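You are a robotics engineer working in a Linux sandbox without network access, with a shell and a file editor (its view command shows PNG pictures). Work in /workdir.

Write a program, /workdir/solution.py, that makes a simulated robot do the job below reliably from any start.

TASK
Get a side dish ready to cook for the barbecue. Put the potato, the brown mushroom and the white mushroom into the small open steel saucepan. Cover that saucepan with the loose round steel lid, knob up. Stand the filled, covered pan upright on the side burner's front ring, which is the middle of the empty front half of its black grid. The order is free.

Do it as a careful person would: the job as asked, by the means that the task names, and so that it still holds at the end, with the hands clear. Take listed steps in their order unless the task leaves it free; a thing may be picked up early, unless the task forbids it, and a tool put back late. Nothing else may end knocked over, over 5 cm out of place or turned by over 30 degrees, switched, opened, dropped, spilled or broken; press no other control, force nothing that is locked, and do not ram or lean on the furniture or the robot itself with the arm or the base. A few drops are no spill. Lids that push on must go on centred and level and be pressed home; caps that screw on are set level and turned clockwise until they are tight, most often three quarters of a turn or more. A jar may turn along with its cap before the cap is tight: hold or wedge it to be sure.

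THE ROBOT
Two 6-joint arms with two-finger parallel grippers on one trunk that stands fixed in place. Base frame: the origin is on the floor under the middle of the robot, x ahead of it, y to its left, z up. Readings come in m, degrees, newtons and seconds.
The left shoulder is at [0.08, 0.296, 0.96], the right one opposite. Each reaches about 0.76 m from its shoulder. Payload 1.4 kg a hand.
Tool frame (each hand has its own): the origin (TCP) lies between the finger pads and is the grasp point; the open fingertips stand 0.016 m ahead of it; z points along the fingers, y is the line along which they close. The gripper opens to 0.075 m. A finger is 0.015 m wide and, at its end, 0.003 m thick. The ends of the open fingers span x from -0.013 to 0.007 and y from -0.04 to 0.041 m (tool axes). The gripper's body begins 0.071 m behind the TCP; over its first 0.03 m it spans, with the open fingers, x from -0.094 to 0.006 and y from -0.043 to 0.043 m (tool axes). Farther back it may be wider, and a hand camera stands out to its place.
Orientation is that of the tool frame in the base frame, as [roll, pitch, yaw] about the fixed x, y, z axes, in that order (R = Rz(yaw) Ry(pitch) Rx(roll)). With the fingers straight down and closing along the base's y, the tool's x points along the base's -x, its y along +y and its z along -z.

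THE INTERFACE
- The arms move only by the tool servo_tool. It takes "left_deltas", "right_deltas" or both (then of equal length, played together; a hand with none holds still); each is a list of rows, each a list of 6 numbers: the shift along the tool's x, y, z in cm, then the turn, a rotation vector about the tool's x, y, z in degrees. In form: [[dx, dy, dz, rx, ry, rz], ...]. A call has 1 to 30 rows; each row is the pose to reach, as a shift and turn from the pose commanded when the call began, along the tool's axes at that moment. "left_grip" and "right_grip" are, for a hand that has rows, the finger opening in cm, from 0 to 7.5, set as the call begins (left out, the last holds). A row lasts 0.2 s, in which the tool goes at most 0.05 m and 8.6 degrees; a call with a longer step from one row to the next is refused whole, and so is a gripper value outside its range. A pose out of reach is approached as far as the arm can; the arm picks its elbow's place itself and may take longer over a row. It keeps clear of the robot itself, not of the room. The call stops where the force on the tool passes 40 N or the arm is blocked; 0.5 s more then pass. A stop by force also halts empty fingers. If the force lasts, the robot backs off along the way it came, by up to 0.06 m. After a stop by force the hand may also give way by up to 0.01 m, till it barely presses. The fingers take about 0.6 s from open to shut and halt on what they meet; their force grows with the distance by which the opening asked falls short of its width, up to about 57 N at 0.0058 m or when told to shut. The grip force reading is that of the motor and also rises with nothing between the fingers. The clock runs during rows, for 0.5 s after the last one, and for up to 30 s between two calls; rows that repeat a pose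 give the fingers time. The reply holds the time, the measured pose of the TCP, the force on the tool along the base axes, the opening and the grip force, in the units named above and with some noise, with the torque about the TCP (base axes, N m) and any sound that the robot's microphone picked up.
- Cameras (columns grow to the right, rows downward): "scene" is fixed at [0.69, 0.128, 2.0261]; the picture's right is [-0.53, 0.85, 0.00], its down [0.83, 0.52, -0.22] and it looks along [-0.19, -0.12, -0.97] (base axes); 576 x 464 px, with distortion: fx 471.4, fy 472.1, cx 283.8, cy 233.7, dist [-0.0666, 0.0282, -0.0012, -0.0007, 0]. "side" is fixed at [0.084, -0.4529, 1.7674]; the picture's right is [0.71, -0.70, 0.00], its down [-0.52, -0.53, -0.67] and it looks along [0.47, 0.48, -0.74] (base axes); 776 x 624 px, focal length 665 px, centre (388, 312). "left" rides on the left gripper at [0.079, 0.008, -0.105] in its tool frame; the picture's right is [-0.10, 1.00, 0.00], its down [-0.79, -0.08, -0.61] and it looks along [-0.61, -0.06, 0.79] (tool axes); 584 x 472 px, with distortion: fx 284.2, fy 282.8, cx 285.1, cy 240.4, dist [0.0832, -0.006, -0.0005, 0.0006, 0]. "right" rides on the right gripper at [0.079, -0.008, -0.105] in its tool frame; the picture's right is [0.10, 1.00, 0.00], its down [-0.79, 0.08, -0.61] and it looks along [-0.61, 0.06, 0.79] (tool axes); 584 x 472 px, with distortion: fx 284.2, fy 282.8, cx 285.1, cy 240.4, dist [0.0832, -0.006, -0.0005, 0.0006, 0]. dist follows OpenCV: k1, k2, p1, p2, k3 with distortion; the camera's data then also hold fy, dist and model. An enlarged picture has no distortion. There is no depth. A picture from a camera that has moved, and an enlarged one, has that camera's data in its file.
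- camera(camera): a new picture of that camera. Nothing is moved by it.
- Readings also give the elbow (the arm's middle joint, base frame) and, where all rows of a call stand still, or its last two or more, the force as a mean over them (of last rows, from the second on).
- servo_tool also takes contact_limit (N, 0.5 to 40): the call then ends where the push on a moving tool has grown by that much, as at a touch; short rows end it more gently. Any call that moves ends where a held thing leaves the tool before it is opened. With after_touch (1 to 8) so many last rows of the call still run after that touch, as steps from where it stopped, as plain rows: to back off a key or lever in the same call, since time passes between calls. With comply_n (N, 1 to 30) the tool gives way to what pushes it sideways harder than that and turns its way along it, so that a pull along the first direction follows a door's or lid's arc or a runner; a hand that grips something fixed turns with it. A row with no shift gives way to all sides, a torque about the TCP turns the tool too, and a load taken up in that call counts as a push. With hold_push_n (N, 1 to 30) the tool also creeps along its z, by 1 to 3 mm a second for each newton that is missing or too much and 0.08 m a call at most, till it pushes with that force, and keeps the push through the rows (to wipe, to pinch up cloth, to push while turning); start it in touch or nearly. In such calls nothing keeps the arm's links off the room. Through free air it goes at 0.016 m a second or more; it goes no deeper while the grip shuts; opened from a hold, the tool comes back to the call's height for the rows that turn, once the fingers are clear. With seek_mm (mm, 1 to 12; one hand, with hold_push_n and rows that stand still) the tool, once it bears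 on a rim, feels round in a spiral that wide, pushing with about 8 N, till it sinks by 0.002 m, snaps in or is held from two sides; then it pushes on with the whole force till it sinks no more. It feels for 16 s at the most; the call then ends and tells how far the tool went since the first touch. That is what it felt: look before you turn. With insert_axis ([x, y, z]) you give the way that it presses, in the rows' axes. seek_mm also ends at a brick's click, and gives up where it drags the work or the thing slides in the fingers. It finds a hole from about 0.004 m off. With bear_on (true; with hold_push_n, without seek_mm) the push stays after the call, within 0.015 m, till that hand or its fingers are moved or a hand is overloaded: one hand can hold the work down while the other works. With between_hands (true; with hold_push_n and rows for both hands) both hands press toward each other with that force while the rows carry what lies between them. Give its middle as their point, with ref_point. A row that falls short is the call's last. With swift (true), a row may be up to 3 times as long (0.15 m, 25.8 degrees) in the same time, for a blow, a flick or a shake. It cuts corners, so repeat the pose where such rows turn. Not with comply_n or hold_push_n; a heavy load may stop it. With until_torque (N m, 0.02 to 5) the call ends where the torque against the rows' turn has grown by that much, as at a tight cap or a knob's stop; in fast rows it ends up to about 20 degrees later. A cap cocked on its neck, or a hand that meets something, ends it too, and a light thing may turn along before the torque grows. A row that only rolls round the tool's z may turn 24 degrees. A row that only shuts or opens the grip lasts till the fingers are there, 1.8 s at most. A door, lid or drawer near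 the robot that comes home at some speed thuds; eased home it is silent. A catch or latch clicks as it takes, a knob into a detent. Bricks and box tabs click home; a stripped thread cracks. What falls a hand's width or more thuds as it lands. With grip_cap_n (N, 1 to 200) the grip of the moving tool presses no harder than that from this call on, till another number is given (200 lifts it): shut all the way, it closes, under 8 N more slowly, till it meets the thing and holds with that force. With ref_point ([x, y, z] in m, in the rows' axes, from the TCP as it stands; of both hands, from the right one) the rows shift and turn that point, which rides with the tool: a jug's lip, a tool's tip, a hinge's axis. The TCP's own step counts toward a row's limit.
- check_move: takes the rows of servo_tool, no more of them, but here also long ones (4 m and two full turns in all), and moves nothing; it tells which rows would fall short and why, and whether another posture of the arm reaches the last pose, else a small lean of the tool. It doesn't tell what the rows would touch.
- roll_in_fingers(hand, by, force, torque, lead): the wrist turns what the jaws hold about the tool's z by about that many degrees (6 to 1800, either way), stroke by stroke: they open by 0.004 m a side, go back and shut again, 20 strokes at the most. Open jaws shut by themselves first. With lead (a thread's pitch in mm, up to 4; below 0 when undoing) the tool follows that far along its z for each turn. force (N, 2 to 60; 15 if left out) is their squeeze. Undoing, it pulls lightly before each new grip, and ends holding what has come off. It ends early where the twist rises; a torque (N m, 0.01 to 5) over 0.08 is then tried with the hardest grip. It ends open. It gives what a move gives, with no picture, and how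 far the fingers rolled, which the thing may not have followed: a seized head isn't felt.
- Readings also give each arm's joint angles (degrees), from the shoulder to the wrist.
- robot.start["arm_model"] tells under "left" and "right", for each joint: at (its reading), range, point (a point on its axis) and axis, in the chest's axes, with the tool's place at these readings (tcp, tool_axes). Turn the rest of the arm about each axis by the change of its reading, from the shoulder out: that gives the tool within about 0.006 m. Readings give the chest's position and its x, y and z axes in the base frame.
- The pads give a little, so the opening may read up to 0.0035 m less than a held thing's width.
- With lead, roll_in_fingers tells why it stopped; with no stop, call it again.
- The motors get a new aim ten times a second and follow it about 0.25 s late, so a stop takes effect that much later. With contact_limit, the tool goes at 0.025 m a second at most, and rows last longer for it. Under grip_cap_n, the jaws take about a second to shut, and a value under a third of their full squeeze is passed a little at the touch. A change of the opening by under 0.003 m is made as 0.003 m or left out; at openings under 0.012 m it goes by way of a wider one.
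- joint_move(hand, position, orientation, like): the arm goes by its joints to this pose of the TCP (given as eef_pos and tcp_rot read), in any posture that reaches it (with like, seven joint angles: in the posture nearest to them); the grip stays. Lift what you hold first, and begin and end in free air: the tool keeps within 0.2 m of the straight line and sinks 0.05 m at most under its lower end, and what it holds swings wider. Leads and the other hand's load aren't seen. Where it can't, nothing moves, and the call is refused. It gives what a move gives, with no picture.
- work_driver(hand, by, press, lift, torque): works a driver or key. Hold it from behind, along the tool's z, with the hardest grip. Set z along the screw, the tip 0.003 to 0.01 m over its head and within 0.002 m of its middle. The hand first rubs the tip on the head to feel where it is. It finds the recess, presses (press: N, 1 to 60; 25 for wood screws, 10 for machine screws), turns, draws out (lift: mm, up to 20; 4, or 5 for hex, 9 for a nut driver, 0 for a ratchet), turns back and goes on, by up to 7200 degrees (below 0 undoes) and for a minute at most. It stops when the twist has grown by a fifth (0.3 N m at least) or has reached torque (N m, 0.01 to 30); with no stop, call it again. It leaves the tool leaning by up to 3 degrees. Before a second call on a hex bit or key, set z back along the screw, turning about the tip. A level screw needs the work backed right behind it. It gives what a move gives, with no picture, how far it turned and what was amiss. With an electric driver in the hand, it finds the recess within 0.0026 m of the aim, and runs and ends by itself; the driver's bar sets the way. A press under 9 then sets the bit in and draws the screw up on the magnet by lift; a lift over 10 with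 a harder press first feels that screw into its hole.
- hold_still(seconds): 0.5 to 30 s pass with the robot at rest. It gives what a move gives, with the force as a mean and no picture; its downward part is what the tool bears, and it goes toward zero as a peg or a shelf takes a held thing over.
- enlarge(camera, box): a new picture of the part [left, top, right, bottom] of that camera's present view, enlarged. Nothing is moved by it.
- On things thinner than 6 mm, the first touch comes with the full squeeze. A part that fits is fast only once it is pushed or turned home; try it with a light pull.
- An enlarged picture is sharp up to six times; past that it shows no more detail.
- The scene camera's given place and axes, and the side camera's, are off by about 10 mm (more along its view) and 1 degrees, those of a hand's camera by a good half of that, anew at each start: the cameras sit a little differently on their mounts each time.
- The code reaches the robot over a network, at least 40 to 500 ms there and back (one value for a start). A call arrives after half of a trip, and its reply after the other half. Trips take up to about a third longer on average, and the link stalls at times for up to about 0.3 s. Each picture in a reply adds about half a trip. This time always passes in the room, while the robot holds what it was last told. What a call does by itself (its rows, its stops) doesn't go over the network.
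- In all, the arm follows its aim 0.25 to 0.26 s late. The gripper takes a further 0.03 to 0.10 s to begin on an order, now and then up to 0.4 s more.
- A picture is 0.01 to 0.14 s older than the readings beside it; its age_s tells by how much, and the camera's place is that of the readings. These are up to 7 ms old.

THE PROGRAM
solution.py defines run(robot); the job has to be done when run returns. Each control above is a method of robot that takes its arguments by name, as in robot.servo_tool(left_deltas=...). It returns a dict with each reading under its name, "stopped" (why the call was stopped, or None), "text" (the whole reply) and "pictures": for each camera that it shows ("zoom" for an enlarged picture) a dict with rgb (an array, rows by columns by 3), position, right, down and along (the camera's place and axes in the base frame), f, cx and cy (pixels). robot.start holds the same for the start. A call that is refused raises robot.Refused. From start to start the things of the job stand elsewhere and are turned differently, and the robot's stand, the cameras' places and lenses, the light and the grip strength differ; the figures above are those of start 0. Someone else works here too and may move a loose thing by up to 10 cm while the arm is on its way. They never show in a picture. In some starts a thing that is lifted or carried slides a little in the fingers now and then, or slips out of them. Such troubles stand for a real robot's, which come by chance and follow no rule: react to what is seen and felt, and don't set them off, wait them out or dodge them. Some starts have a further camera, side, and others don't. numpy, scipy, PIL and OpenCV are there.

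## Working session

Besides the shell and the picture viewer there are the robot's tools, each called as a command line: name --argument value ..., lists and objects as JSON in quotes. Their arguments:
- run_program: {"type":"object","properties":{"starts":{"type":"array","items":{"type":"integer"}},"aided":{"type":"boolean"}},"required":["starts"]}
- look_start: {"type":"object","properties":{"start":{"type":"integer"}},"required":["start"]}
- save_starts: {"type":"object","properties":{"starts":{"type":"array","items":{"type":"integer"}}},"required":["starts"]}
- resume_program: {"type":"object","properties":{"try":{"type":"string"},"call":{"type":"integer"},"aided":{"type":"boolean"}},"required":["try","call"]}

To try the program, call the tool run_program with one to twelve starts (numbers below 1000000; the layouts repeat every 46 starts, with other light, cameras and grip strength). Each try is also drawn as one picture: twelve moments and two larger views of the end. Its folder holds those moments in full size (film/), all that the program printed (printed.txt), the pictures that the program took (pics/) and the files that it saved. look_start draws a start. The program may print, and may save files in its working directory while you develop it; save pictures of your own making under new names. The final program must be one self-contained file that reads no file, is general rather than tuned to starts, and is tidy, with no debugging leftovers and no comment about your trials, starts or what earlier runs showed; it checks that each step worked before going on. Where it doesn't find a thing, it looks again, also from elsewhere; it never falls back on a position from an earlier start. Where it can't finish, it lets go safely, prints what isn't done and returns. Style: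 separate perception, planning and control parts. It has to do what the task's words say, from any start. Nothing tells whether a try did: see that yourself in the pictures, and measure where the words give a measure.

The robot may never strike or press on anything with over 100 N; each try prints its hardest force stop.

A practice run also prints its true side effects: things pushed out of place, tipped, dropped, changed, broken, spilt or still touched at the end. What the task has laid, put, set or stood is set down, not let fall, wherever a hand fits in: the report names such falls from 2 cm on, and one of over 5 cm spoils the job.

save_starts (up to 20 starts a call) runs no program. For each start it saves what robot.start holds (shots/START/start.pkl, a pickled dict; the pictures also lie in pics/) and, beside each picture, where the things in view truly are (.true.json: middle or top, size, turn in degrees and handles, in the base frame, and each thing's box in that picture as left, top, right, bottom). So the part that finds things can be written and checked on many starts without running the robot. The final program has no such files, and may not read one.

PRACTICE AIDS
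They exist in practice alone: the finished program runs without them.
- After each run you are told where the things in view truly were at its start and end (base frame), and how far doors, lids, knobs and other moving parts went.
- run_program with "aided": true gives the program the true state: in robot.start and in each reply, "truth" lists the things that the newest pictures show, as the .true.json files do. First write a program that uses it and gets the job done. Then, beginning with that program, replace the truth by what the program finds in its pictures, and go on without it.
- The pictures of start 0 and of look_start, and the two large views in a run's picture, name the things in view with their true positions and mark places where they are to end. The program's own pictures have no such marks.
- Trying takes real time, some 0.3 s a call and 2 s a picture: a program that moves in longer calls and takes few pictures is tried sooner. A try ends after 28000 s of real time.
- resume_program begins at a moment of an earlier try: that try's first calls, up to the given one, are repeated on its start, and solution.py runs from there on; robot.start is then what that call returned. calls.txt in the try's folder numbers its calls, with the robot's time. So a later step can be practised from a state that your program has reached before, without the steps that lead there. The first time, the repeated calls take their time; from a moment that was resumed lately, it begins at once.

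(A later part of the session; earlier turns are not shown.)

```bash
cd /workdir && cat dev/lib.py && cat dev/build.py && cat solution.py && cat dev/table.py && python3 dev/table.py
```

```text
import pickle,numpy as np,cv2
from scipy.spatial.transform import Rotation as Rot
np.set_printoptions(precision=4,suppress=True,linewidth=160)
def rz(a): return Rot.from_euler('z',a,degrees=True).as_matrix()
def ry(a): return Rot.from_euler('y',a,degrees=True).as_matrix()
def rx(a): return Rot.from_euler('x',a,degrees=True).as_matrix()
DOWN=np.diag([-1.,1,-1])
def ori(az,tilt,roll=0,side=0):
    return rz(az)@ry(-tilt)@rx(side)@DOWN@rz(roll)
BASE={'left':np.array([.06,.3,.96]),'right':np.array([.06,-.3,.96])}
def ik(hand,p,R):
    """vectorised; returns q (...,6) and stretch"""
    W=p-R@np.array([.044,0,.1662])-BASE[hand]
    a=np.arctan2(W[...,1],W[...,0]); c,s=np.cos(a),np.sin(a)
    def loc(v): return c*v[...,0]+s*v[...,1], -s*v[...,0]+c*v[...,1], v[...,2]
    zx,zy,zz=loc(R[...,2]); xx,xy,xz=loc(R[...,0]); yx,yy,yz=loc(R[...,1])
    phi=np.arctan2(zx,zz)%(2*np.pi); q5=np.arcsin(np.clip(zy,-1,1))
    r=np.hypot(W[...,0],W[...,1])-.02-.074*np.sin(phi); h=W[...,2]-.074*np.cos(phi)
    d=np.hypot(r,h); L1,L2=.264,np.hypot(.245,.06)
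    e=np.arccos(np.clip((d*d-L1*L1-L2*L2)/(2*L1*L2),-1,1))
    q2=np.arctan2(r,h)-np.arctan2(L2*np.sin(e),L1+L2*np.cos(e)); q3=e+np.arctan2(.06,.245)
    q4=phi-q2-q3
    q6=np.arctan2(xy,yy)
    return np.degrees(np.stack([a,q2,q3,q4,q5,q6],-1)),d
class Bot:
    def __init__(s,robot):
        s.r=robot; s.last=dict(robot.start); s.log=[('start',{},robot.start)]
    def call(s,name,**k):
        o=getattr(s.r,name)(**k); s.log.append((name,k,o))
        for a,b in o.items(): s.last[a]=b
        if o.get('stopped'): print('STOP',name,o['stopped'])
        return o
    def pose(s,h): return np.array(s.last[h+'_eef_pos']),Rot.from_euler('xyz',s.last[h+'_tcp_rot'],degrees=True).as_matrix()
    def rows(s,h,p,R,step=.03,ang=6):
        p0,R0=s.pose(h); d=R0.T@(np.array(p)-p0); w=Rot.from_matrix(R0.T@R).as_rotvec(degrees=True)
        n=int(min(30,max(1,np.ceil(np.linalg.norm(d)/step),np.ceil(np.linalg.norm(w)/ang))))
        return [list(np.r_[d*100,w]*(i+1)/n) for i in range(n)]
    def move(s,h,p,R=None,grip=None,step=.03,ang=6,hold=0,**k):
        if R is None: R=s.pose(h)[1]
        rows=s.rows(h,p,R,step,ang); rows+= [rows[-1]]*min(hold,30-len(rows))
        k[h+'_deltas']=[[float(x) for x in r] for r in rows]
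        if grip is not None: k[h+'_grip']=grip
        o=s.call('servo_tool',**k); p1,R1=s.pose(h)
        print(h,'t',o['clock'],'err mm',((p1-p)*1000).round(1),'deg',Rot.from_matrix(R1@R.T).as_rotvec(degrees=True).round(1),'F',o[h+'_ft_force'],'w',o[h+'_gripper_width'],list(o.get('pictures',{})))
        return o
    def save(s,name='log.pkl'): pickle.dump(s.log,open(name,'wb'))
def project(c,P):
    P=np.asarray(P,float)-c['position']; x=P@c['right'];y=P@c['down'];z=P@c['along']; x=x/z;y=y/z
    if 'dist' in c and c['dist'] is not None:
        k1,k2,p1,p2,k3=c['dist']; r2=x*x+y*y; g=1+k1*r2+k2*r2*r2+k3*r2**3
        x,y=x*g+2*p1*x*y+p2*(r2+2*x*x),y*g+p1*(r2+2*y*y)+2*p2*x*y
    return np.stack([c['cx']+c['f']*x,c['cy']+c.get('fy',c['f'])*y],-1)
def zoom(b,cam,P,half):
    c=b.r.start['pictures'][cam]; u=project(c,P); d=(np.array(P)-c['position'])@c['along']; h=half*c['f']/d
    H,W=c['rgb'].shape[:2]
    box=[int(max(0,u[0]-h)),int(max(0,u[1]-h)),int(min(W,u[0]+h)),int(min(H,u[1]+h))]
    return b.call('enlarge',camera=cam,box=box)
def fk(hand,q):
    a,q2,q3,q4,q5,q6=q
    A=rz(a); p=np.array([.02,0,0])+ry(q2)@[0,0,.264]+ry(q2+q3)@[-.06,0,.245]+ry(q2+q3+q4)@[0,0,.074]
    R=A@ry(q2+q3+q4)@rx(-q5)@rz(q6)
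    return BASE[hand]+A@p+R@[.044,0,.1662],R
def jrows(b,h,q1,step=.035,ang=7):
    p0,R0=b.pose(h); q0=ik(h,p0,R0)[0]
    for n in range(1,200):
        P=[fk(h,q0+(q1-q0)*i/n) for i in range(n+1)]
        if all(np.linalg.norm(P[i+1][0]-P[i][0])<step and Rot.from_matrix(P[i][1].T@P[i+1][1]).magnitude()<np.radians(ang) for i in range(n)): break
    return P[1:]
def jmove(b,h,p,R,grip=None,settle=1):
    q1,d=ik(h,np.array(p,float),R)
    assert d<.512 and abs(q1[3])<87 and abs(q1[5])<118,(q1,d)
    P=jrows(b,h,q1)
    while P:
        p0,R0=b.pose(h)
        rows=[[float(x) for x in np.r_[R0.T@(a-p0)*100,Rot.from_matrix(R0.T@B).as_rotvec(degrees=True)]] for a,B in P[:30]]; P=P[30:]
        k={h+'_deltas':rows}
        if grip is not None: k[h+'_grip']=grip
        o=b.call('servo_tool',**k)
    p1,R1=b.pose(h)
    print(h,'J t',o['clock'],'q',q1.round(0),'err mm',((p1-p)*1000).round(1),'deg',Rot.from_matrix(R1@R.T).as_rotvec(degrees=True).round(1),'F',o[h+'_ft_force'],[k for k in o if 'reach' in k])
    for i in range(settle): b.move(h,p,R)
import glob
open('/workdir/dev/sol.py','w').write(''.join(open(f).read() for f in sorted(glob.glob('/workdir/src/*.py'))))
import sys,os
sys.path.insert(0,'/workdir/dev')
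from lib import *
def run(robot):
    b=Bot(robot); h='right'
    def show(tag):
        p,R=b.pose(h); print(tag,b.last['clock'],((p-P)*1000).round(1),(ik(h,p,R)[0]-ik(h,P,RR)[0]).round(2),b.last[h+'_ft_force'],b.last[h+'_gripper_width'],b.last[h+'_grip_force'])
    def step(d,n=1,hold=0,**k):
        rows=[[float(x) for x in np.r_[RR.T@np.array(d)/10*(i+1)/n,0,0,0]] for i in range(n)]
        return b.call('servo_tool',right_deltas=rows+[rows[-1]]*hold,**k)
    try:
        p,R=b.pose(h); b.move(h,p+[-.02,0,.1])
        P=np.array([.62,-.42,1.04]); RR=ori(-10,50)
        jmove(b,h,P-[.1,0,-.03],RR,settle=0)
        o=b.call('joint_move',hand=h,position=list(P),orientation=[float(x) for x in Rot.from_matrix(RR).as_euler('xyz',degrees=True)]); show('jm')
        b.call('hold_still',seconds=2); show('hold')
        step([0,0,0]); show('zero')
        for i in range(5): step([0,0,-3]); show('down3')
        for i in range(7): step([0,0,3]); show('up3')
        step([0,0,-6]); show('back to cmd=P')
        for i in range(3): step([0,3,0]); show('y+3')
        for i in range(5): step([0,-3,0]); show('y-3')
        step([0,6,0]); show('cmd=P')
        step([-50,0,0],4); show('x-50'); b.call('hold_still',seconds=1); show('hold')
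        step([50,0,0],4); show('P'); b.call('hold_still',seconds=1); show('hold')
        step([0,0,-40],4); show('z-40'); b.call('hold_still',seconds=1); show('hold')
        step([0,0,40],4); show('P'); b.call('hold_still',seconds=1); show('hold')
        step([0,0,-40],10,2); show('z-40 slow')
        step([0,0,40],10,2); show('P slow')
        for g in [5,4.6,3,0,7.5]: step([0,0,0],1,right_grip=g); show('grip %s'%g)
        step([0,0,-60],6); show('z-60')
        o=step([0,0,-70],14,contact_limit=3); show('touch'); print(o['stopped'])
        step([0,0,0]); show('zero')
        o=step([0,0,-30],10,contact_limit=6); show('touch'); print(o['stopped'])
        step([0,0,0]); show('zero')
        step([0,0,30],3); show('up30')
    finally: b.save()
import json,pickle,numpy as np,sys,os
for s in sorted(int(x) for x in os.listdir('shots')):
    T={}
    for c in ['scene','side','left','right']:
        p=f'shots/{s}/pics/000_{c}.true.json'
        if os.path.exists(p):
            t=json.load(open(p))['things']
            if len(t)>len(T): T=t
    d=pickle.load(open(f'shots/{s}/start.pkl','rb'))
    out=[]
    for t in T:
        n=t['name']
        if n=='mushroom': out.append(f"M {t['centre'][:2]} {t['size'][0]} {t['size'][2]}")
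        elif n=='potato': out.append(f"P {t['centre'][:2]} {t['size']} {t['yaw']}")
        elif n=='small saucepan':
            y=np.radians(t['yaw']); c=np.array(t['centre'][:2])-np.array([np.cos(y),np.sin(y)])*(t['size'][0]/2-t['size'][1]/2)
            out.append(f"PAN {c.round(3)} {t['size']} {t['yaw']} z{t['foot_top_z']}")
        elif n=='small saucepan lid': out.append(f"L {t['centre'][:2]} {t['size']} {t['tilt']}")
        elif n=='front ring': out.append(f"R {t['top']} {t['yaw']}")
        elif 'knob' in n or 'igniter' in n or 'drip' in n or 'support' in n: pass
        else: out.append('?'+n)
    print(s,' | '.join(out)); print('     ',d['left_eef_pos'],d['right_eef_pos'],d['pictures']['scene']['position'],d['pictures']['scene']['rgb'].shape,d['pictures']['scene']['f'], d['pictures']['side']['position'] if 'side' in d['pictures'] else None, d['chest position'])
0 M [0.488, 0.047] 0.05 0.044 | PAN [ 0.532 -0.063] [0.33, 0.144, 0.132] -167.0 z[0.92, 1.052] | M [0.566, 0.065] 0.05 0.044 | P [0.557, -0.204] [0.091, 0.065, 0.053] -45.0 | L [0.663, -0.38] [0.148, 0.148, 0.039] 0 | R [0.528, 0.297, 0.948] -77.0
      [0.3001, 0.2441, 0.8847] [0.394, -0.3006, 0.8848] [0.69   0.128  2.0261] (464, 576, 3) 471.4 [ 0.084  -0.4529  1.7674] [0.0, 0.0001, 0.96]
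1 M [0.578, 0.038] 0.05 0.044 | PAN [ 0.532 -0.071] [0.33, 0.144, 0.132] 148.0 z[0.92, 1.052] | M [0.646, -0.005] 0.05 0.044 | P [0.464, -0.236] [0.091, 0.065, 0.053] 5.0 | L [0.529, -0.397] [0.148, 0.148, 0.039] 0 | R [0.783, 0.187, 0.948] -122.0
      [0.3057, 0.3018, 1.0327] [0.2372, -0.4639, 1.0345] [ 0.4288 -0.0244  2.1041] (464, 576, 3) 452.1 [ 1.121  -0.5847  1.7579] [-0.0001, -0.0001, 0.9598]
2 M [0.488, 0.118] 0.05 0.044 | PAN [0.532 0.008] [0.33, 0.144, 0.132] -167.0 z[0.92, 1.052] | M [0.566, 0.136] 0.05 0.044 | P [0.557, -0.134] [0.091, 0.065, 0.053] -45.0 | L [0.667, -0.237] [0.148, 0.148, 0.039] 0 | R [0.528, 0.368, 0.948] -77.0
      [0.3052, 0.3, 0.8859] [0.3976, -0.3027, 0.8844] [0.6393 0.3146 1.9866] (464, 576, 3) 453.1 [0.1508 0.5773 1.7598] [0.0002, 0.0, 0.9599]
3 M [0.559, 0.118] 0.05 0.044 | PAN [0.603 0.008] [0.33, 0.144, 0.132] -167.0 z[0.92, 1.052] | M [0.637, 0.136] 0.05 0.044 | P [0.627, -0.134] [0.091, 0.065, 0.053] -45.0 | L [0.769, -0.256] [0.148, 0.148, 0.039] 0 | R [0.599, 0.368, 0.948] -77.0
      [0.3048, 0.2999, 0.8843] [0.3971, -0.301, 0.8841] [0.4672 0.3038 1.9933] (464, 576, 3) 469.5 [0.0453 0.5488 1.6293] [0.0001, -0.0001, 0.96]
4 M [0.488, 0.118] 0.05 0.044 | PAN [0.532 0.008] [0.33, 0.144, 0.132] -167.0 z[0.92, 1.052] | M [0.566, 0.136] 0.05 0.044 | P [0.581, -0.171] [0.091, 0.065, 0.053] 55.0 | L [0.679, -0.29] [0.148, 0.148, 0.039] 0 | R [0.528, 0.368, 0.948] -77.0
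      [0.3068, 0.2979, 0.8846] [0.3967, -0.2985, 0.8841] [0.5021 0.2927 1.9873] (464, 576, 3) 489.0 [0.0769 0.5719 1.6673] [-0.0, 0.0001, 0.9597]
5 M [0.524, 0.153] 0.05 0.044 | PAN [0.568 0.043] [0.33, 0.144, 0.132] -167.0 z[0.92, 1.052] | M [0.602, 0.171] 0.05 0.044 | P [0.613, -0.139] [0.091, 0.065, 0.053] 143.0 | L [0.703, -0.253] [0.148, 0.148, 0.039] 0 | R [0.563, 0.403, 0.948] -77.0
      [0.3017, 0.2978, 0.8876] [0.3978, -0.3, 0.8844] [0.3618 0.2509 1.9972] (464, 576, 3) 448.8 [ 0.7502 -0.4598  1.8505] [0.0001, -0.0, 0.96]
6 M [0.453, 0.082] 0.05 0.044 | PAN [ 0.497 -0.028] [0.33, 0.144, 0.132] -167.0 z[0.92, 1.052] | M [0.531, 0.1] 0.05 0.044 | P [0.612, -0.161] [0.091, 0.065, 0.053] -120.0 | L [0.68, -0.33] [0.148, 0.148, 0.039] 0 | R [0.493, 0.333, 0.948] -77.0
      [0.2378, 0.4643, 1.035] [0.3984, -0.2968, 0.8841] [ 0.775  -0.1356  2.0185] (464, 576, 3) 380.7 [0.8338 0.8157 1.5876] [-0.0, -0.0, 0.96]
7 M [0.453, 0.082] 0.05 0.044 | PAN [ 0.497 -0.028] [0.33, 0.144, 0.132] -167.0 z[0.92, 1.052] | M [0.531, 0.1] 0.05 0.044 | P [0.521, -0.169] [0.091, 0.065, 0.053] -45.0 | L [0.672, -0.32] [0.148, 0.148, 0.039] 0 | R [0.493, 0.333, 0.948] -77.0
      [0.2369, 0.4637, 1.0346] [0.3993, -0.3027, 0.8847] [ 0.1637 -0.1228  2.    ] (464, 576, 3) 477.2 [0.5973 0.5938 1.9048] [-0.0001, -0.0, 0.96]
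8 M [0.524, 0.011] 0.05 0.044 | PAN [ 0.568 -0.099] [0.33, 0.144, 0.132] -167.0 z[0.92, 1.052] | M [0.602, 0.029] 0.05 0.044 | P [0.592, -0.24] [0.091, 0.065, 0.053] -45.0 | L [0.745, -0.331] [0.148, 0.148, 0.039] 0 | R [0.563, 0.262, 0.948] -77.0
      [0.3074, 0.2993, 0.885] [0.3977, -0.2997, 0.8846] [0.6809 0.1572 2.0387] (464, 576, 3) 489.3 [0.0172 0.9299 1.7644] [-0.0001, 0.0002, 0.9599]
9 M [0.453, 0.082] 0.05 0.044 | PAN [ 0.497 -0.028] [0.33, 0.144, 0.132] -167.0 z[0.92, 1.052] | M [0.531, 0.1] 0.05 0.044 | P [0.627, -0.144] [0.091, 0.065, 0.053] -17.0 | L [0.669, -0.369] [0.148, 0.148, 0.039] 0 | R [0.493, 0.333, 0.948] -77.0
      [0.2368, 0.463, 1.0346] [0.3946, -0.3006, 0.8844] [ 0.5272 -0.1759  2.0774] (464, 576, 3) 381.0 [1.1131 0.1842 1.8828] [0.0, 0.0001, 0.9601]
10 M [0.524, 0.082] 0.05 0.044 | PAN [ 0.568 -0.028] [0.33, 0.144, 0.132] -167.0 z[0.92, 1.052] | M [0.602, 0.1] 0.05 0.044 | P [0.592, -0.169] [0.091, 0.065, 0.053] -45.0 | L [0.707, -0.358] [0.148, 0.148, 0.039] 0 | R [0.563, 0.333, 0.948] -77.0
      [0.3065, 0.298, 0.8852] [0.3981, -0.2998, 0.8844] [ 0.438  -0.2515  1.9958] (464, 576, 3) 454.2 [0.4243 0.5618 1.8374] [0.0, 0.0002, 0.9601]
11 M [0.559, 0.047] 0.05 0.044 | PAN [ 0.603 -0.063] [0.33, 0.144, 0.132] -167.0 z[0.92, 1.052] | M [0.637, 0.065] 0.05 0.044 | P [0.627, -0.204] [0.091, 0.065, 0.053] -45.0 | L [0.714, -0.348] [0.148, 0.148, 0.039] 0 | R [0.599, 0.297, 0.948] -77.0
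      [0.3071, 0.2978, 0.8851] [0.3993, -0.3012, 0.8841] [ 0.7223 -0.2544  2.0038] (464, 576, 3) 380.3 [ 1.3529 -0.1857  1.6102] [0.0, -0.0001, 0.9599]
12 M [0.453, 0.082] 0.05 0.044 | PAN [ 0.497 -0.028] [0.33, 0.144, 0.132] -167.0 z[0.92, 1.052] | M [0.531, 0.1] 0.05 0.044 | P [0.521, -0.169] [0.091, 0.065, 0.053] -45.0 | L [0.647, -0.322] [0.148, 0.148, 0.039] 0 | R [0.493, 0.333, 0.948] -77.0
      [0.2369, 0.4634, 1.0348] [0.3985, -0.301, 0.8845] [0.3065 0.1448 2.0459] (464, 576, 3) 464.6 [0.6909 0.8012 1.6742] [-0.0001, 0.0, 0.9601]
13 M [0.488, 0.047] 0.05 0.044 | PAN [ 0.532 -0.063] [0.33, 0.144, 0.132] -167.0 z[0.92, 1.052] | M [0.566, 0.065] 0.05 0.044 | P [0.557, -0.204] [0.091, 0.065, 0.053] -45.0 | L [0.764, -0.327] [0.148, 0.148, 0.039] 0 | R [0.528, 0.297, 0.948] -77.0
      [0.296, 0.2469, 0.8904] [0.3946, -0.3009, 0.8847] [ 0.4362 -0.0139  2.0287] (464, 576, 3) 416.7 [ 0.9077 -0.4883  1.8545] [-0.0002, -0.0, 0.96]
14 M [0.524, 0.153] 0.05 0.044 | PAN [0.568 0.043] [0.33, 0.144, 0.132] -167.0 z[0.92, 1.052] | M [0.602, 0.171] 0.05 0.044 | P [0.592, -0.098] [0.091, 0.065, 0.053] -45.0 | L [0.764, -0.255] [0.148, 0.148, 0.039] 0 | R [0.563, 0.403, 0.948] -77.0
      [0.3055, 0.2999, 0.8846] [0.3976, -0.2995, 0.8843] [0.6931 0.2067 2.0146] (464, 576, 3) 464.6 [0.1858 0.6921 1.6078] [-0.0, -0.0001, 0.96]
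15 M [0.488, 0.047] 0.05 0.044 | PAN [ 0.532 -0.063] [0.33, 0.144, 0.132] -167.0 z[0.92, 1.052] | M [0.566, 0.065] 0.05 0.044 | P [0.606, -0.243] [0.091, 0.065, 0.053] -145.0 | L [0.66, -0.44] [0.148, 0.148, 0.039] 0 | R [0.528, 0.297, 0.948] -77.0
      [0.2988, 0.2442, 0.8848] [0.3966, -0.2973, 0.8841] [0.67   0.0259 2.0672] (464, 576, 3) 483.1 [ 1.2952 -0.0437  1.7351] [0.0, 0.0002, 0.96]
16 M [0.453, 0.082] 0.05 0.044 | PAN [ 0.497 -0.028] [0.33, 0.144, 0.132] -167.0 z[0.92, 1.052] | M [0.531, 0.1] 0.05 0.044 | P [0.553, -0.216] [0.091, 0.065, 0.053] 67.0 | L [0.651, -0.329] [0.148, 0.148, 0.039] 0 | R [0.493, 0.333, 0.948] -77.0
      [0.2378, 0.4614, 1.034] [0.3981, -0.2993, 0.8853] [ 0.2115 -0.045   2.025 ] (464, 576, 3) 481.9 [ 1.273  -0.036   1.6624] [0.0001, -0.0001, 0.9601]
17 M [0.488, 0.118] 0.05 0.044 | PAN [0.532 0.008] [0.33, 0.144, 0.132] -167.0 z[0.92, 1.052] | M [0.566, 0.136] 0.05 0.044 | P [0.557, -0.134] [0.091, 0.065, 0.053] -45.0 | L [0.668, -0.267] [0.148, 0.148, 0.039] 0 | R [0.528, 0.368, 0.948] -77.0
      [0.3072, 0.3001, 0.885] [0.3974, -0.3031, 0.8844] [0.6351 0.3262 1.9768] (464, 576, 3) 451.5 [1.1932 0.4356 1.6048] [-0.0, 0.0001, 0.96]
18 M [0.524, 0.082] 0.05 0.044 | PAN [ 0.568 -0.028] [0.33, 0.144, 0.132] -167.0 z[0.92, 1.052] | M [0.602, 0.1] 0.05 0.044 | P [0.592, -0.169] [0.091, 0.065, 0.053] -45.0 | L [0.756, -0.213] [0.148, 0.148, 0.039] 0 | R [0.563, 0.333, 0.948] -77.0
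      [0.3072, 0.3025, 0.8851] [0.3977, -0.3017, 0.8844] [ 0.4769 -0.1618  1.9919] (464, 576, 3) 481.3 [0.3393 0.555  1.8087] [-0.0, 0.0002, 0.96]
19 M [0.559, 0.047] 0.05 0.044 | PAN [ 0.603 -0.063] [0.33, 0.144, 0.132] -167.0 z[0.92, 1.052] | M [0.637, 0.065] 0.05 0.044 | P [0.627, -0.204] [0.091, 0.065, 0.053] -45.0 | L [0.792, -0.287] [0.148, 0.148, 0.039] 0 | R [0.599, 0.297, 0.948] -77.0
      [0.3079, 0.299, 0.885] [0.396, -0.3005, 0.8843] [ 0.9312 -0.2047  1.9844] (464, 576, 3) 383.4 [0.0691 0.8681 1.8946] [-0.0002, 0.0001, 0.9601]
20 M [0.453, 0.082] 0.05 0.044 | PAN [ 0.497 -0.028] [0.33, 0.144, 0.132] -167.0 z[0.92, 1.052] | M [0.531, 0.1] 0.05 0.044 | P [0.521, -0.169] [0.091, 0.065, 0.053] -45.0 | L [0.716, -0.313] [0.148, 0.148, 0.039] 0 | R [0.493, 0.333, 0.948] -77.0
      [0.2373, 0.4621, 1.0345] [0.3958, -0.298, 0.8841] [0.1604 0.0233 2.0248] (464, 576, 3) 520.8 [ 1.1526 -0.1169  1.8355] [-0.0, -0.0001, 0.9603]
21 M [0.524, 0.153] 0.05 0.044 | PAN [0.568 0.043] [0.33, 0.144, 0.132] -167.0 z[0.92, 1.052] | M [0.602, 0.171] 0.05 0.044 | P [0.592, -0.098] [0.091, 0.065, 0.053] -45.0 | L [0.76, -0.251] [0.148, 0.148, 0.039] 0 | R [0.563, 0.403, 0.948] -77.0
      [0.3063, 0.3, 0.8847] [0.3976, -0.3027, 0.8845] [0.519  0.1423 2.0301] (464, 576, 3) 464.5 [ 1.0924 -0.211   1.8291] [-0.0001, 0.0001, 0.9601]
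22 M [0.524, 0.082] 0.05 0.044 | PAN [ 0.568 -0.028] [0.33, 0.144, 0.132] -167.0 z[0.92, 1.052] | M [0.602, 0.1] 0.05 0.044 | P [0.592, -0.169] [0.091, 0.065, 0.053] -45.0 | L [0.78, -0.207] [0.148, 0.148, 0.039] 0 | R [0.563, 0.333, 0.948] -77.0
      [0.3057, 0.3021, 0.8845] [0.397, -0.3016, 0.8844] [0.45   0.0256 2.0218] (464, 576, 3) 484.3 [0.5875 0.5911 1.8247] [0.0, 0.0001, 0.96]
23 M [0.559, 0.047] 0.05 0.044 | PAN [ 0.603 -0.063] [0.33, 0.144, 0.132] -167.0 z[0.92, 1.052] | M [0.637, 0.065] 0.05 0.044 | P [0.757, -0.158] [0.091, 0.065, 0.053] -131.0 | L [0.805, -0.349] [0.148, 0.148, 0.039] 0 | R [0.599, 0.297, 0.948] -77.0
      [0.3044, 0.2976, 0.8843] [0.3942, -0.2974, 0.884] [ 0.5514 -0.0489  2.0738] (464, 576, 3) 509.8 [0.3056 0.6008 1.7722] [-0.0001, -0.0001, 0.96]
24 M [0.524, 0.011] 0.05 0.044 | PAN [ 0.568 -0.099] [0.33, 0.144, 0.132] -167.0 z[0.92, 1.052] | M [0.602, 0.029] 0.05 0.044 | P [0.609, -0.316] [0.091, 0.065, 0.053] -42.0 | L [0.773, -0.271] [0.148, 0.148, 0.039] 0 | R [0.563, 0.262, 0.948] -77.0
      [0.3024, 0.3002, 0.8879] [0.397, -0.3005, 0.8841] [ 0.8302 -0.2685  1.9674] (464, 576, 3) 387.2 [0.6101 0.7267 1.6614] [-0.0002, 0.0002, 0.9601]
25 M [0.524, 0.082] 0.05 0.044 | PAN [ 0.568 -0.028] [0.33, 0.144, 0.132] -167.0 z[0.92, 1.052] | M [0.602, 0.1] 0.05 0.044 | P [0.688, -0.153] [0.091, 0.065, 0.053] 116.0 | L [0.768, -0.317] [0.148, 0.148, 0.039] 0 | R [0.563, 0.333, 0.948] -77.0
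      [0.3054, 0.3007, 0.8876] [0.3977, -0.2995, 0.8845] [ 0.3872 -0.053   2.0341] (464, 576, 3) 457.9 [ 1.0037 -0.4719  1.8249] [-0.0001, 0.0002, 0.96]
26 M [0.524, 0.224] 0.05 0.044 | PAN [0.568 0.114] [0.33, 0.144, 0.132] -167.0 z[0.92, 1.052] | M [0.602, 0.242] 0.05 0.044 | P [0.592, -0.028] [0.091, 0.065, 0.053] -45.0 | L [0.761, -0.25] [0.148, 0.148, 0.039] 0 | R [0.563, 0.474, 0.948] -77.0
      [0.3065, 0.3003, 0.8845] [0.3938, -0.3016, 0.8844] [0.857  0.315  1.9969] (464, 576, 3) 449.8 [ 1.0033 -0.4309  1.8116] [-0.0002, -0.0, 0.9601]
27 M [0.453, 0.082] 0.05 0.044 | PAN [ 0.497 -0.028] [0.33, 0.144, 0.132] -167.0 z[0.92, 1.052] | M [0.531, 0.1] 0.05 0.044 | P [0.521, -0.169] [0.091, 0.065, 0.053] -45.0 | L [0.622, -0.309] [0.148, 0.148, 0.039] 0 | R [0.493, 0.333, 0.948] -77.0
      [0.2382, 0.4614, 1.0339] [0.399, -0.2981, 0.8842] [0.4769 0.1462 2.0551] (464, 576, 3) 514.3 [1.2063 0.4477 1.5808] [0.0, 0.0, 0.96]
28 M [0.453, 0.082] 0.05 0.044 | PAN [ 0.497 -0.028] [0.33, 0.144, 0.132] -167.0 z[0.92, 1.052] | M [0.531, 0.1] 0.05 0.044 | P [0.521, -0.169] [0.091, 0.065, 0.053] -45.0 | L [0.624, -0.3] [0.148, 0.148, 0.039] 0 | R [0.493, 0.333, 0.948] -77.0
      [0.2363, 0.463, 1.0346] [0.3966, -0.2972, 0.8842] [0.2295 0.0935 2.0225] (464, 576, 3) 579.4 [ 0.6526 -0.7976  2.0432] [0.0, 0.0001, 0.9599]
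29 M [0.524, 0.082] 0.05 0.044 | PAN [ 0.568 -0.028] [0.33, 0.144, 0.132] -167.0 z[0.92, 1.052] | M [0.602, 0.1] 0.05 0.044 | P [0.669, -0.153] [0.091, 0.065, 0.053] -124.0 | L [0.671, -0.359] [0.148, 0.148, 0.039] 0 | R [0.563, 0.333, 0.948] -77.0
      [0.3067, 0.3022, 0.885] [0.396, -0.3005, 0.8841] [ 0.8941 -0.0121  1.9724] (464, 576, 3) 501.3 [1.0205 0.5512 1.7024] [-0.0, -0.0002, 0.9601]
30 M [0.488, 0.118] 0.05 0.044 | PAN [0.532 0.008] [0.33, 0.144, 0.132] -167.0 z[0.92, 1.052] | M [0.566, 0.136] 0.05 0.044 | P [0.631, -0.185] [0.091, 0.065, 0.053] 145.0 | L [0.743, -0.303] [0.148, 0.148, 0.039] 0 | R [0.528, 0.368, 0.948] -77.0
      [0.3028, 0.3004, 0.8921] [0.3977, -0.2986, 0.8844] [0.7084 0.328  1.9857] (464, 576, 3) 462.4 [1.328  0.3017 1.5692] [0.0001, -0.0, 0.9601]
31 M [0.453, 0.082] 0.05 0.044 | PAN [ 0.497 -0.028] [0.33, 0.144, 0.132] -167.0 z[0.92, 1.052] | M [0.531, 0.1] 0.05 0.044 | P [0.521, -0.169] [0.091, 0.065, 0.053] -45.0 | L [0.665, -0.294] [0.148, 0.148, 0.039] 0 | R [0.493, 0.333, 0.948] -77.0
      [0.2375, 0.4615, 1.0339] [0.3989, -0.3019, 0.8846] [0.6941 0.344  2.0083] (464, 576, 3) 478.7 [ 1.0507 -0.2615  1.8226] [-0.0001, 0.0002, 0.96]
32 M [0.578, 0.038] 0.05 0.044 | PAN [ 0.532 -0.071] [0.33, 0.144, 0.132] 148.0 z[0.92, 1.052] | M [0.646, -0.005] 0.05 0.044 | P [0.449, -0.188] [0.091, 0.065, 0.053] -90.0 | L [0.52, -0.366] [0.148, 0.148, 0.039] 0 | R [0.783, 0.187, 0.948] -122.0
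      [0.3062, 0.3024, 1.0329] [0.2371, -0.4633, 1.0346] [0.5374 0.0186 2.1138] (464, 576, 3) 499.9 [ 1.1706 -0.3815  1.8311] [0.0001, -0.0002, 0.9601]
33 M [0.524, 0.011] 0.05 0.044 | PAN [ 0.568 -0.099] [0.33, 0.144, 0.132] -167.0 z[0.92, 1.052] | M [0.602, 0.029] 0.05 0.044 | P [0.592, -0.24] [0.091, 0.065, 0.053] -45.0 | L [0.73, -0.358] [0.148, 0.148, 0.039] 0 | R [0.563, 0.262, 0.948] -77.0
      [0.3056, 0.2977, 0.8845] [0.3966, -0.3031, 0.8842] [ 0.3292 -0.0486  2.0329] (464, 576, 3) 497.0 [ 1.0169 -0.5027  1.8211] [-0.0001, 0.0001, 0.9599]
34 M [0.524, 0.224] 0.05 0.044 | PAN [0.568 0.114] [0.33, 0.144, 0.132] -167.0 z[0.92, 1.052] | M [0.602, 0.242] 0.05 0.044 | P [0.66, -0.071] [0.091, 0.065, 0.053] -95.0 | L [0.767, -0.199] [0.148, 0.148, 0.039] 0 | R [0.563, 0.474, 0.948] -77.0
      [0.3066, 0.3025, 0.8852] [0.3967, -0.3031, 0.8845] [ 0.564  -0.1464  2.0339] (464, 576, 3) 429.5 [ 1.297  -0.2043  1.653 ] [-0.0, -0.0, 0.9602]
35 M [0.524, 0.153] 0.05 0.044 | PAN [0.568 0.043] [0.33, 0.144, 0.132] -167.0 z[0.92, 1.052] | M [0.602, 0.171] 0.05 0.044 | P [0.633, -0.17] [0.091, 0.065, 0.053] -38.0 | L [0.783, -0.283] [0.148, 0.148, 0.039] 0 | R [0.563, 0.403, 0.948] -77.0
      [0.3055, 0.3019, 0.8853] [0.3979, -0.3029, 0.8844] [0.6714 0.0522 2.0462] (464, 576, 3) 473.1 [ 1.2514 -0.3181  1.6701] [-0.0, 0.0001, 0.96]
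```

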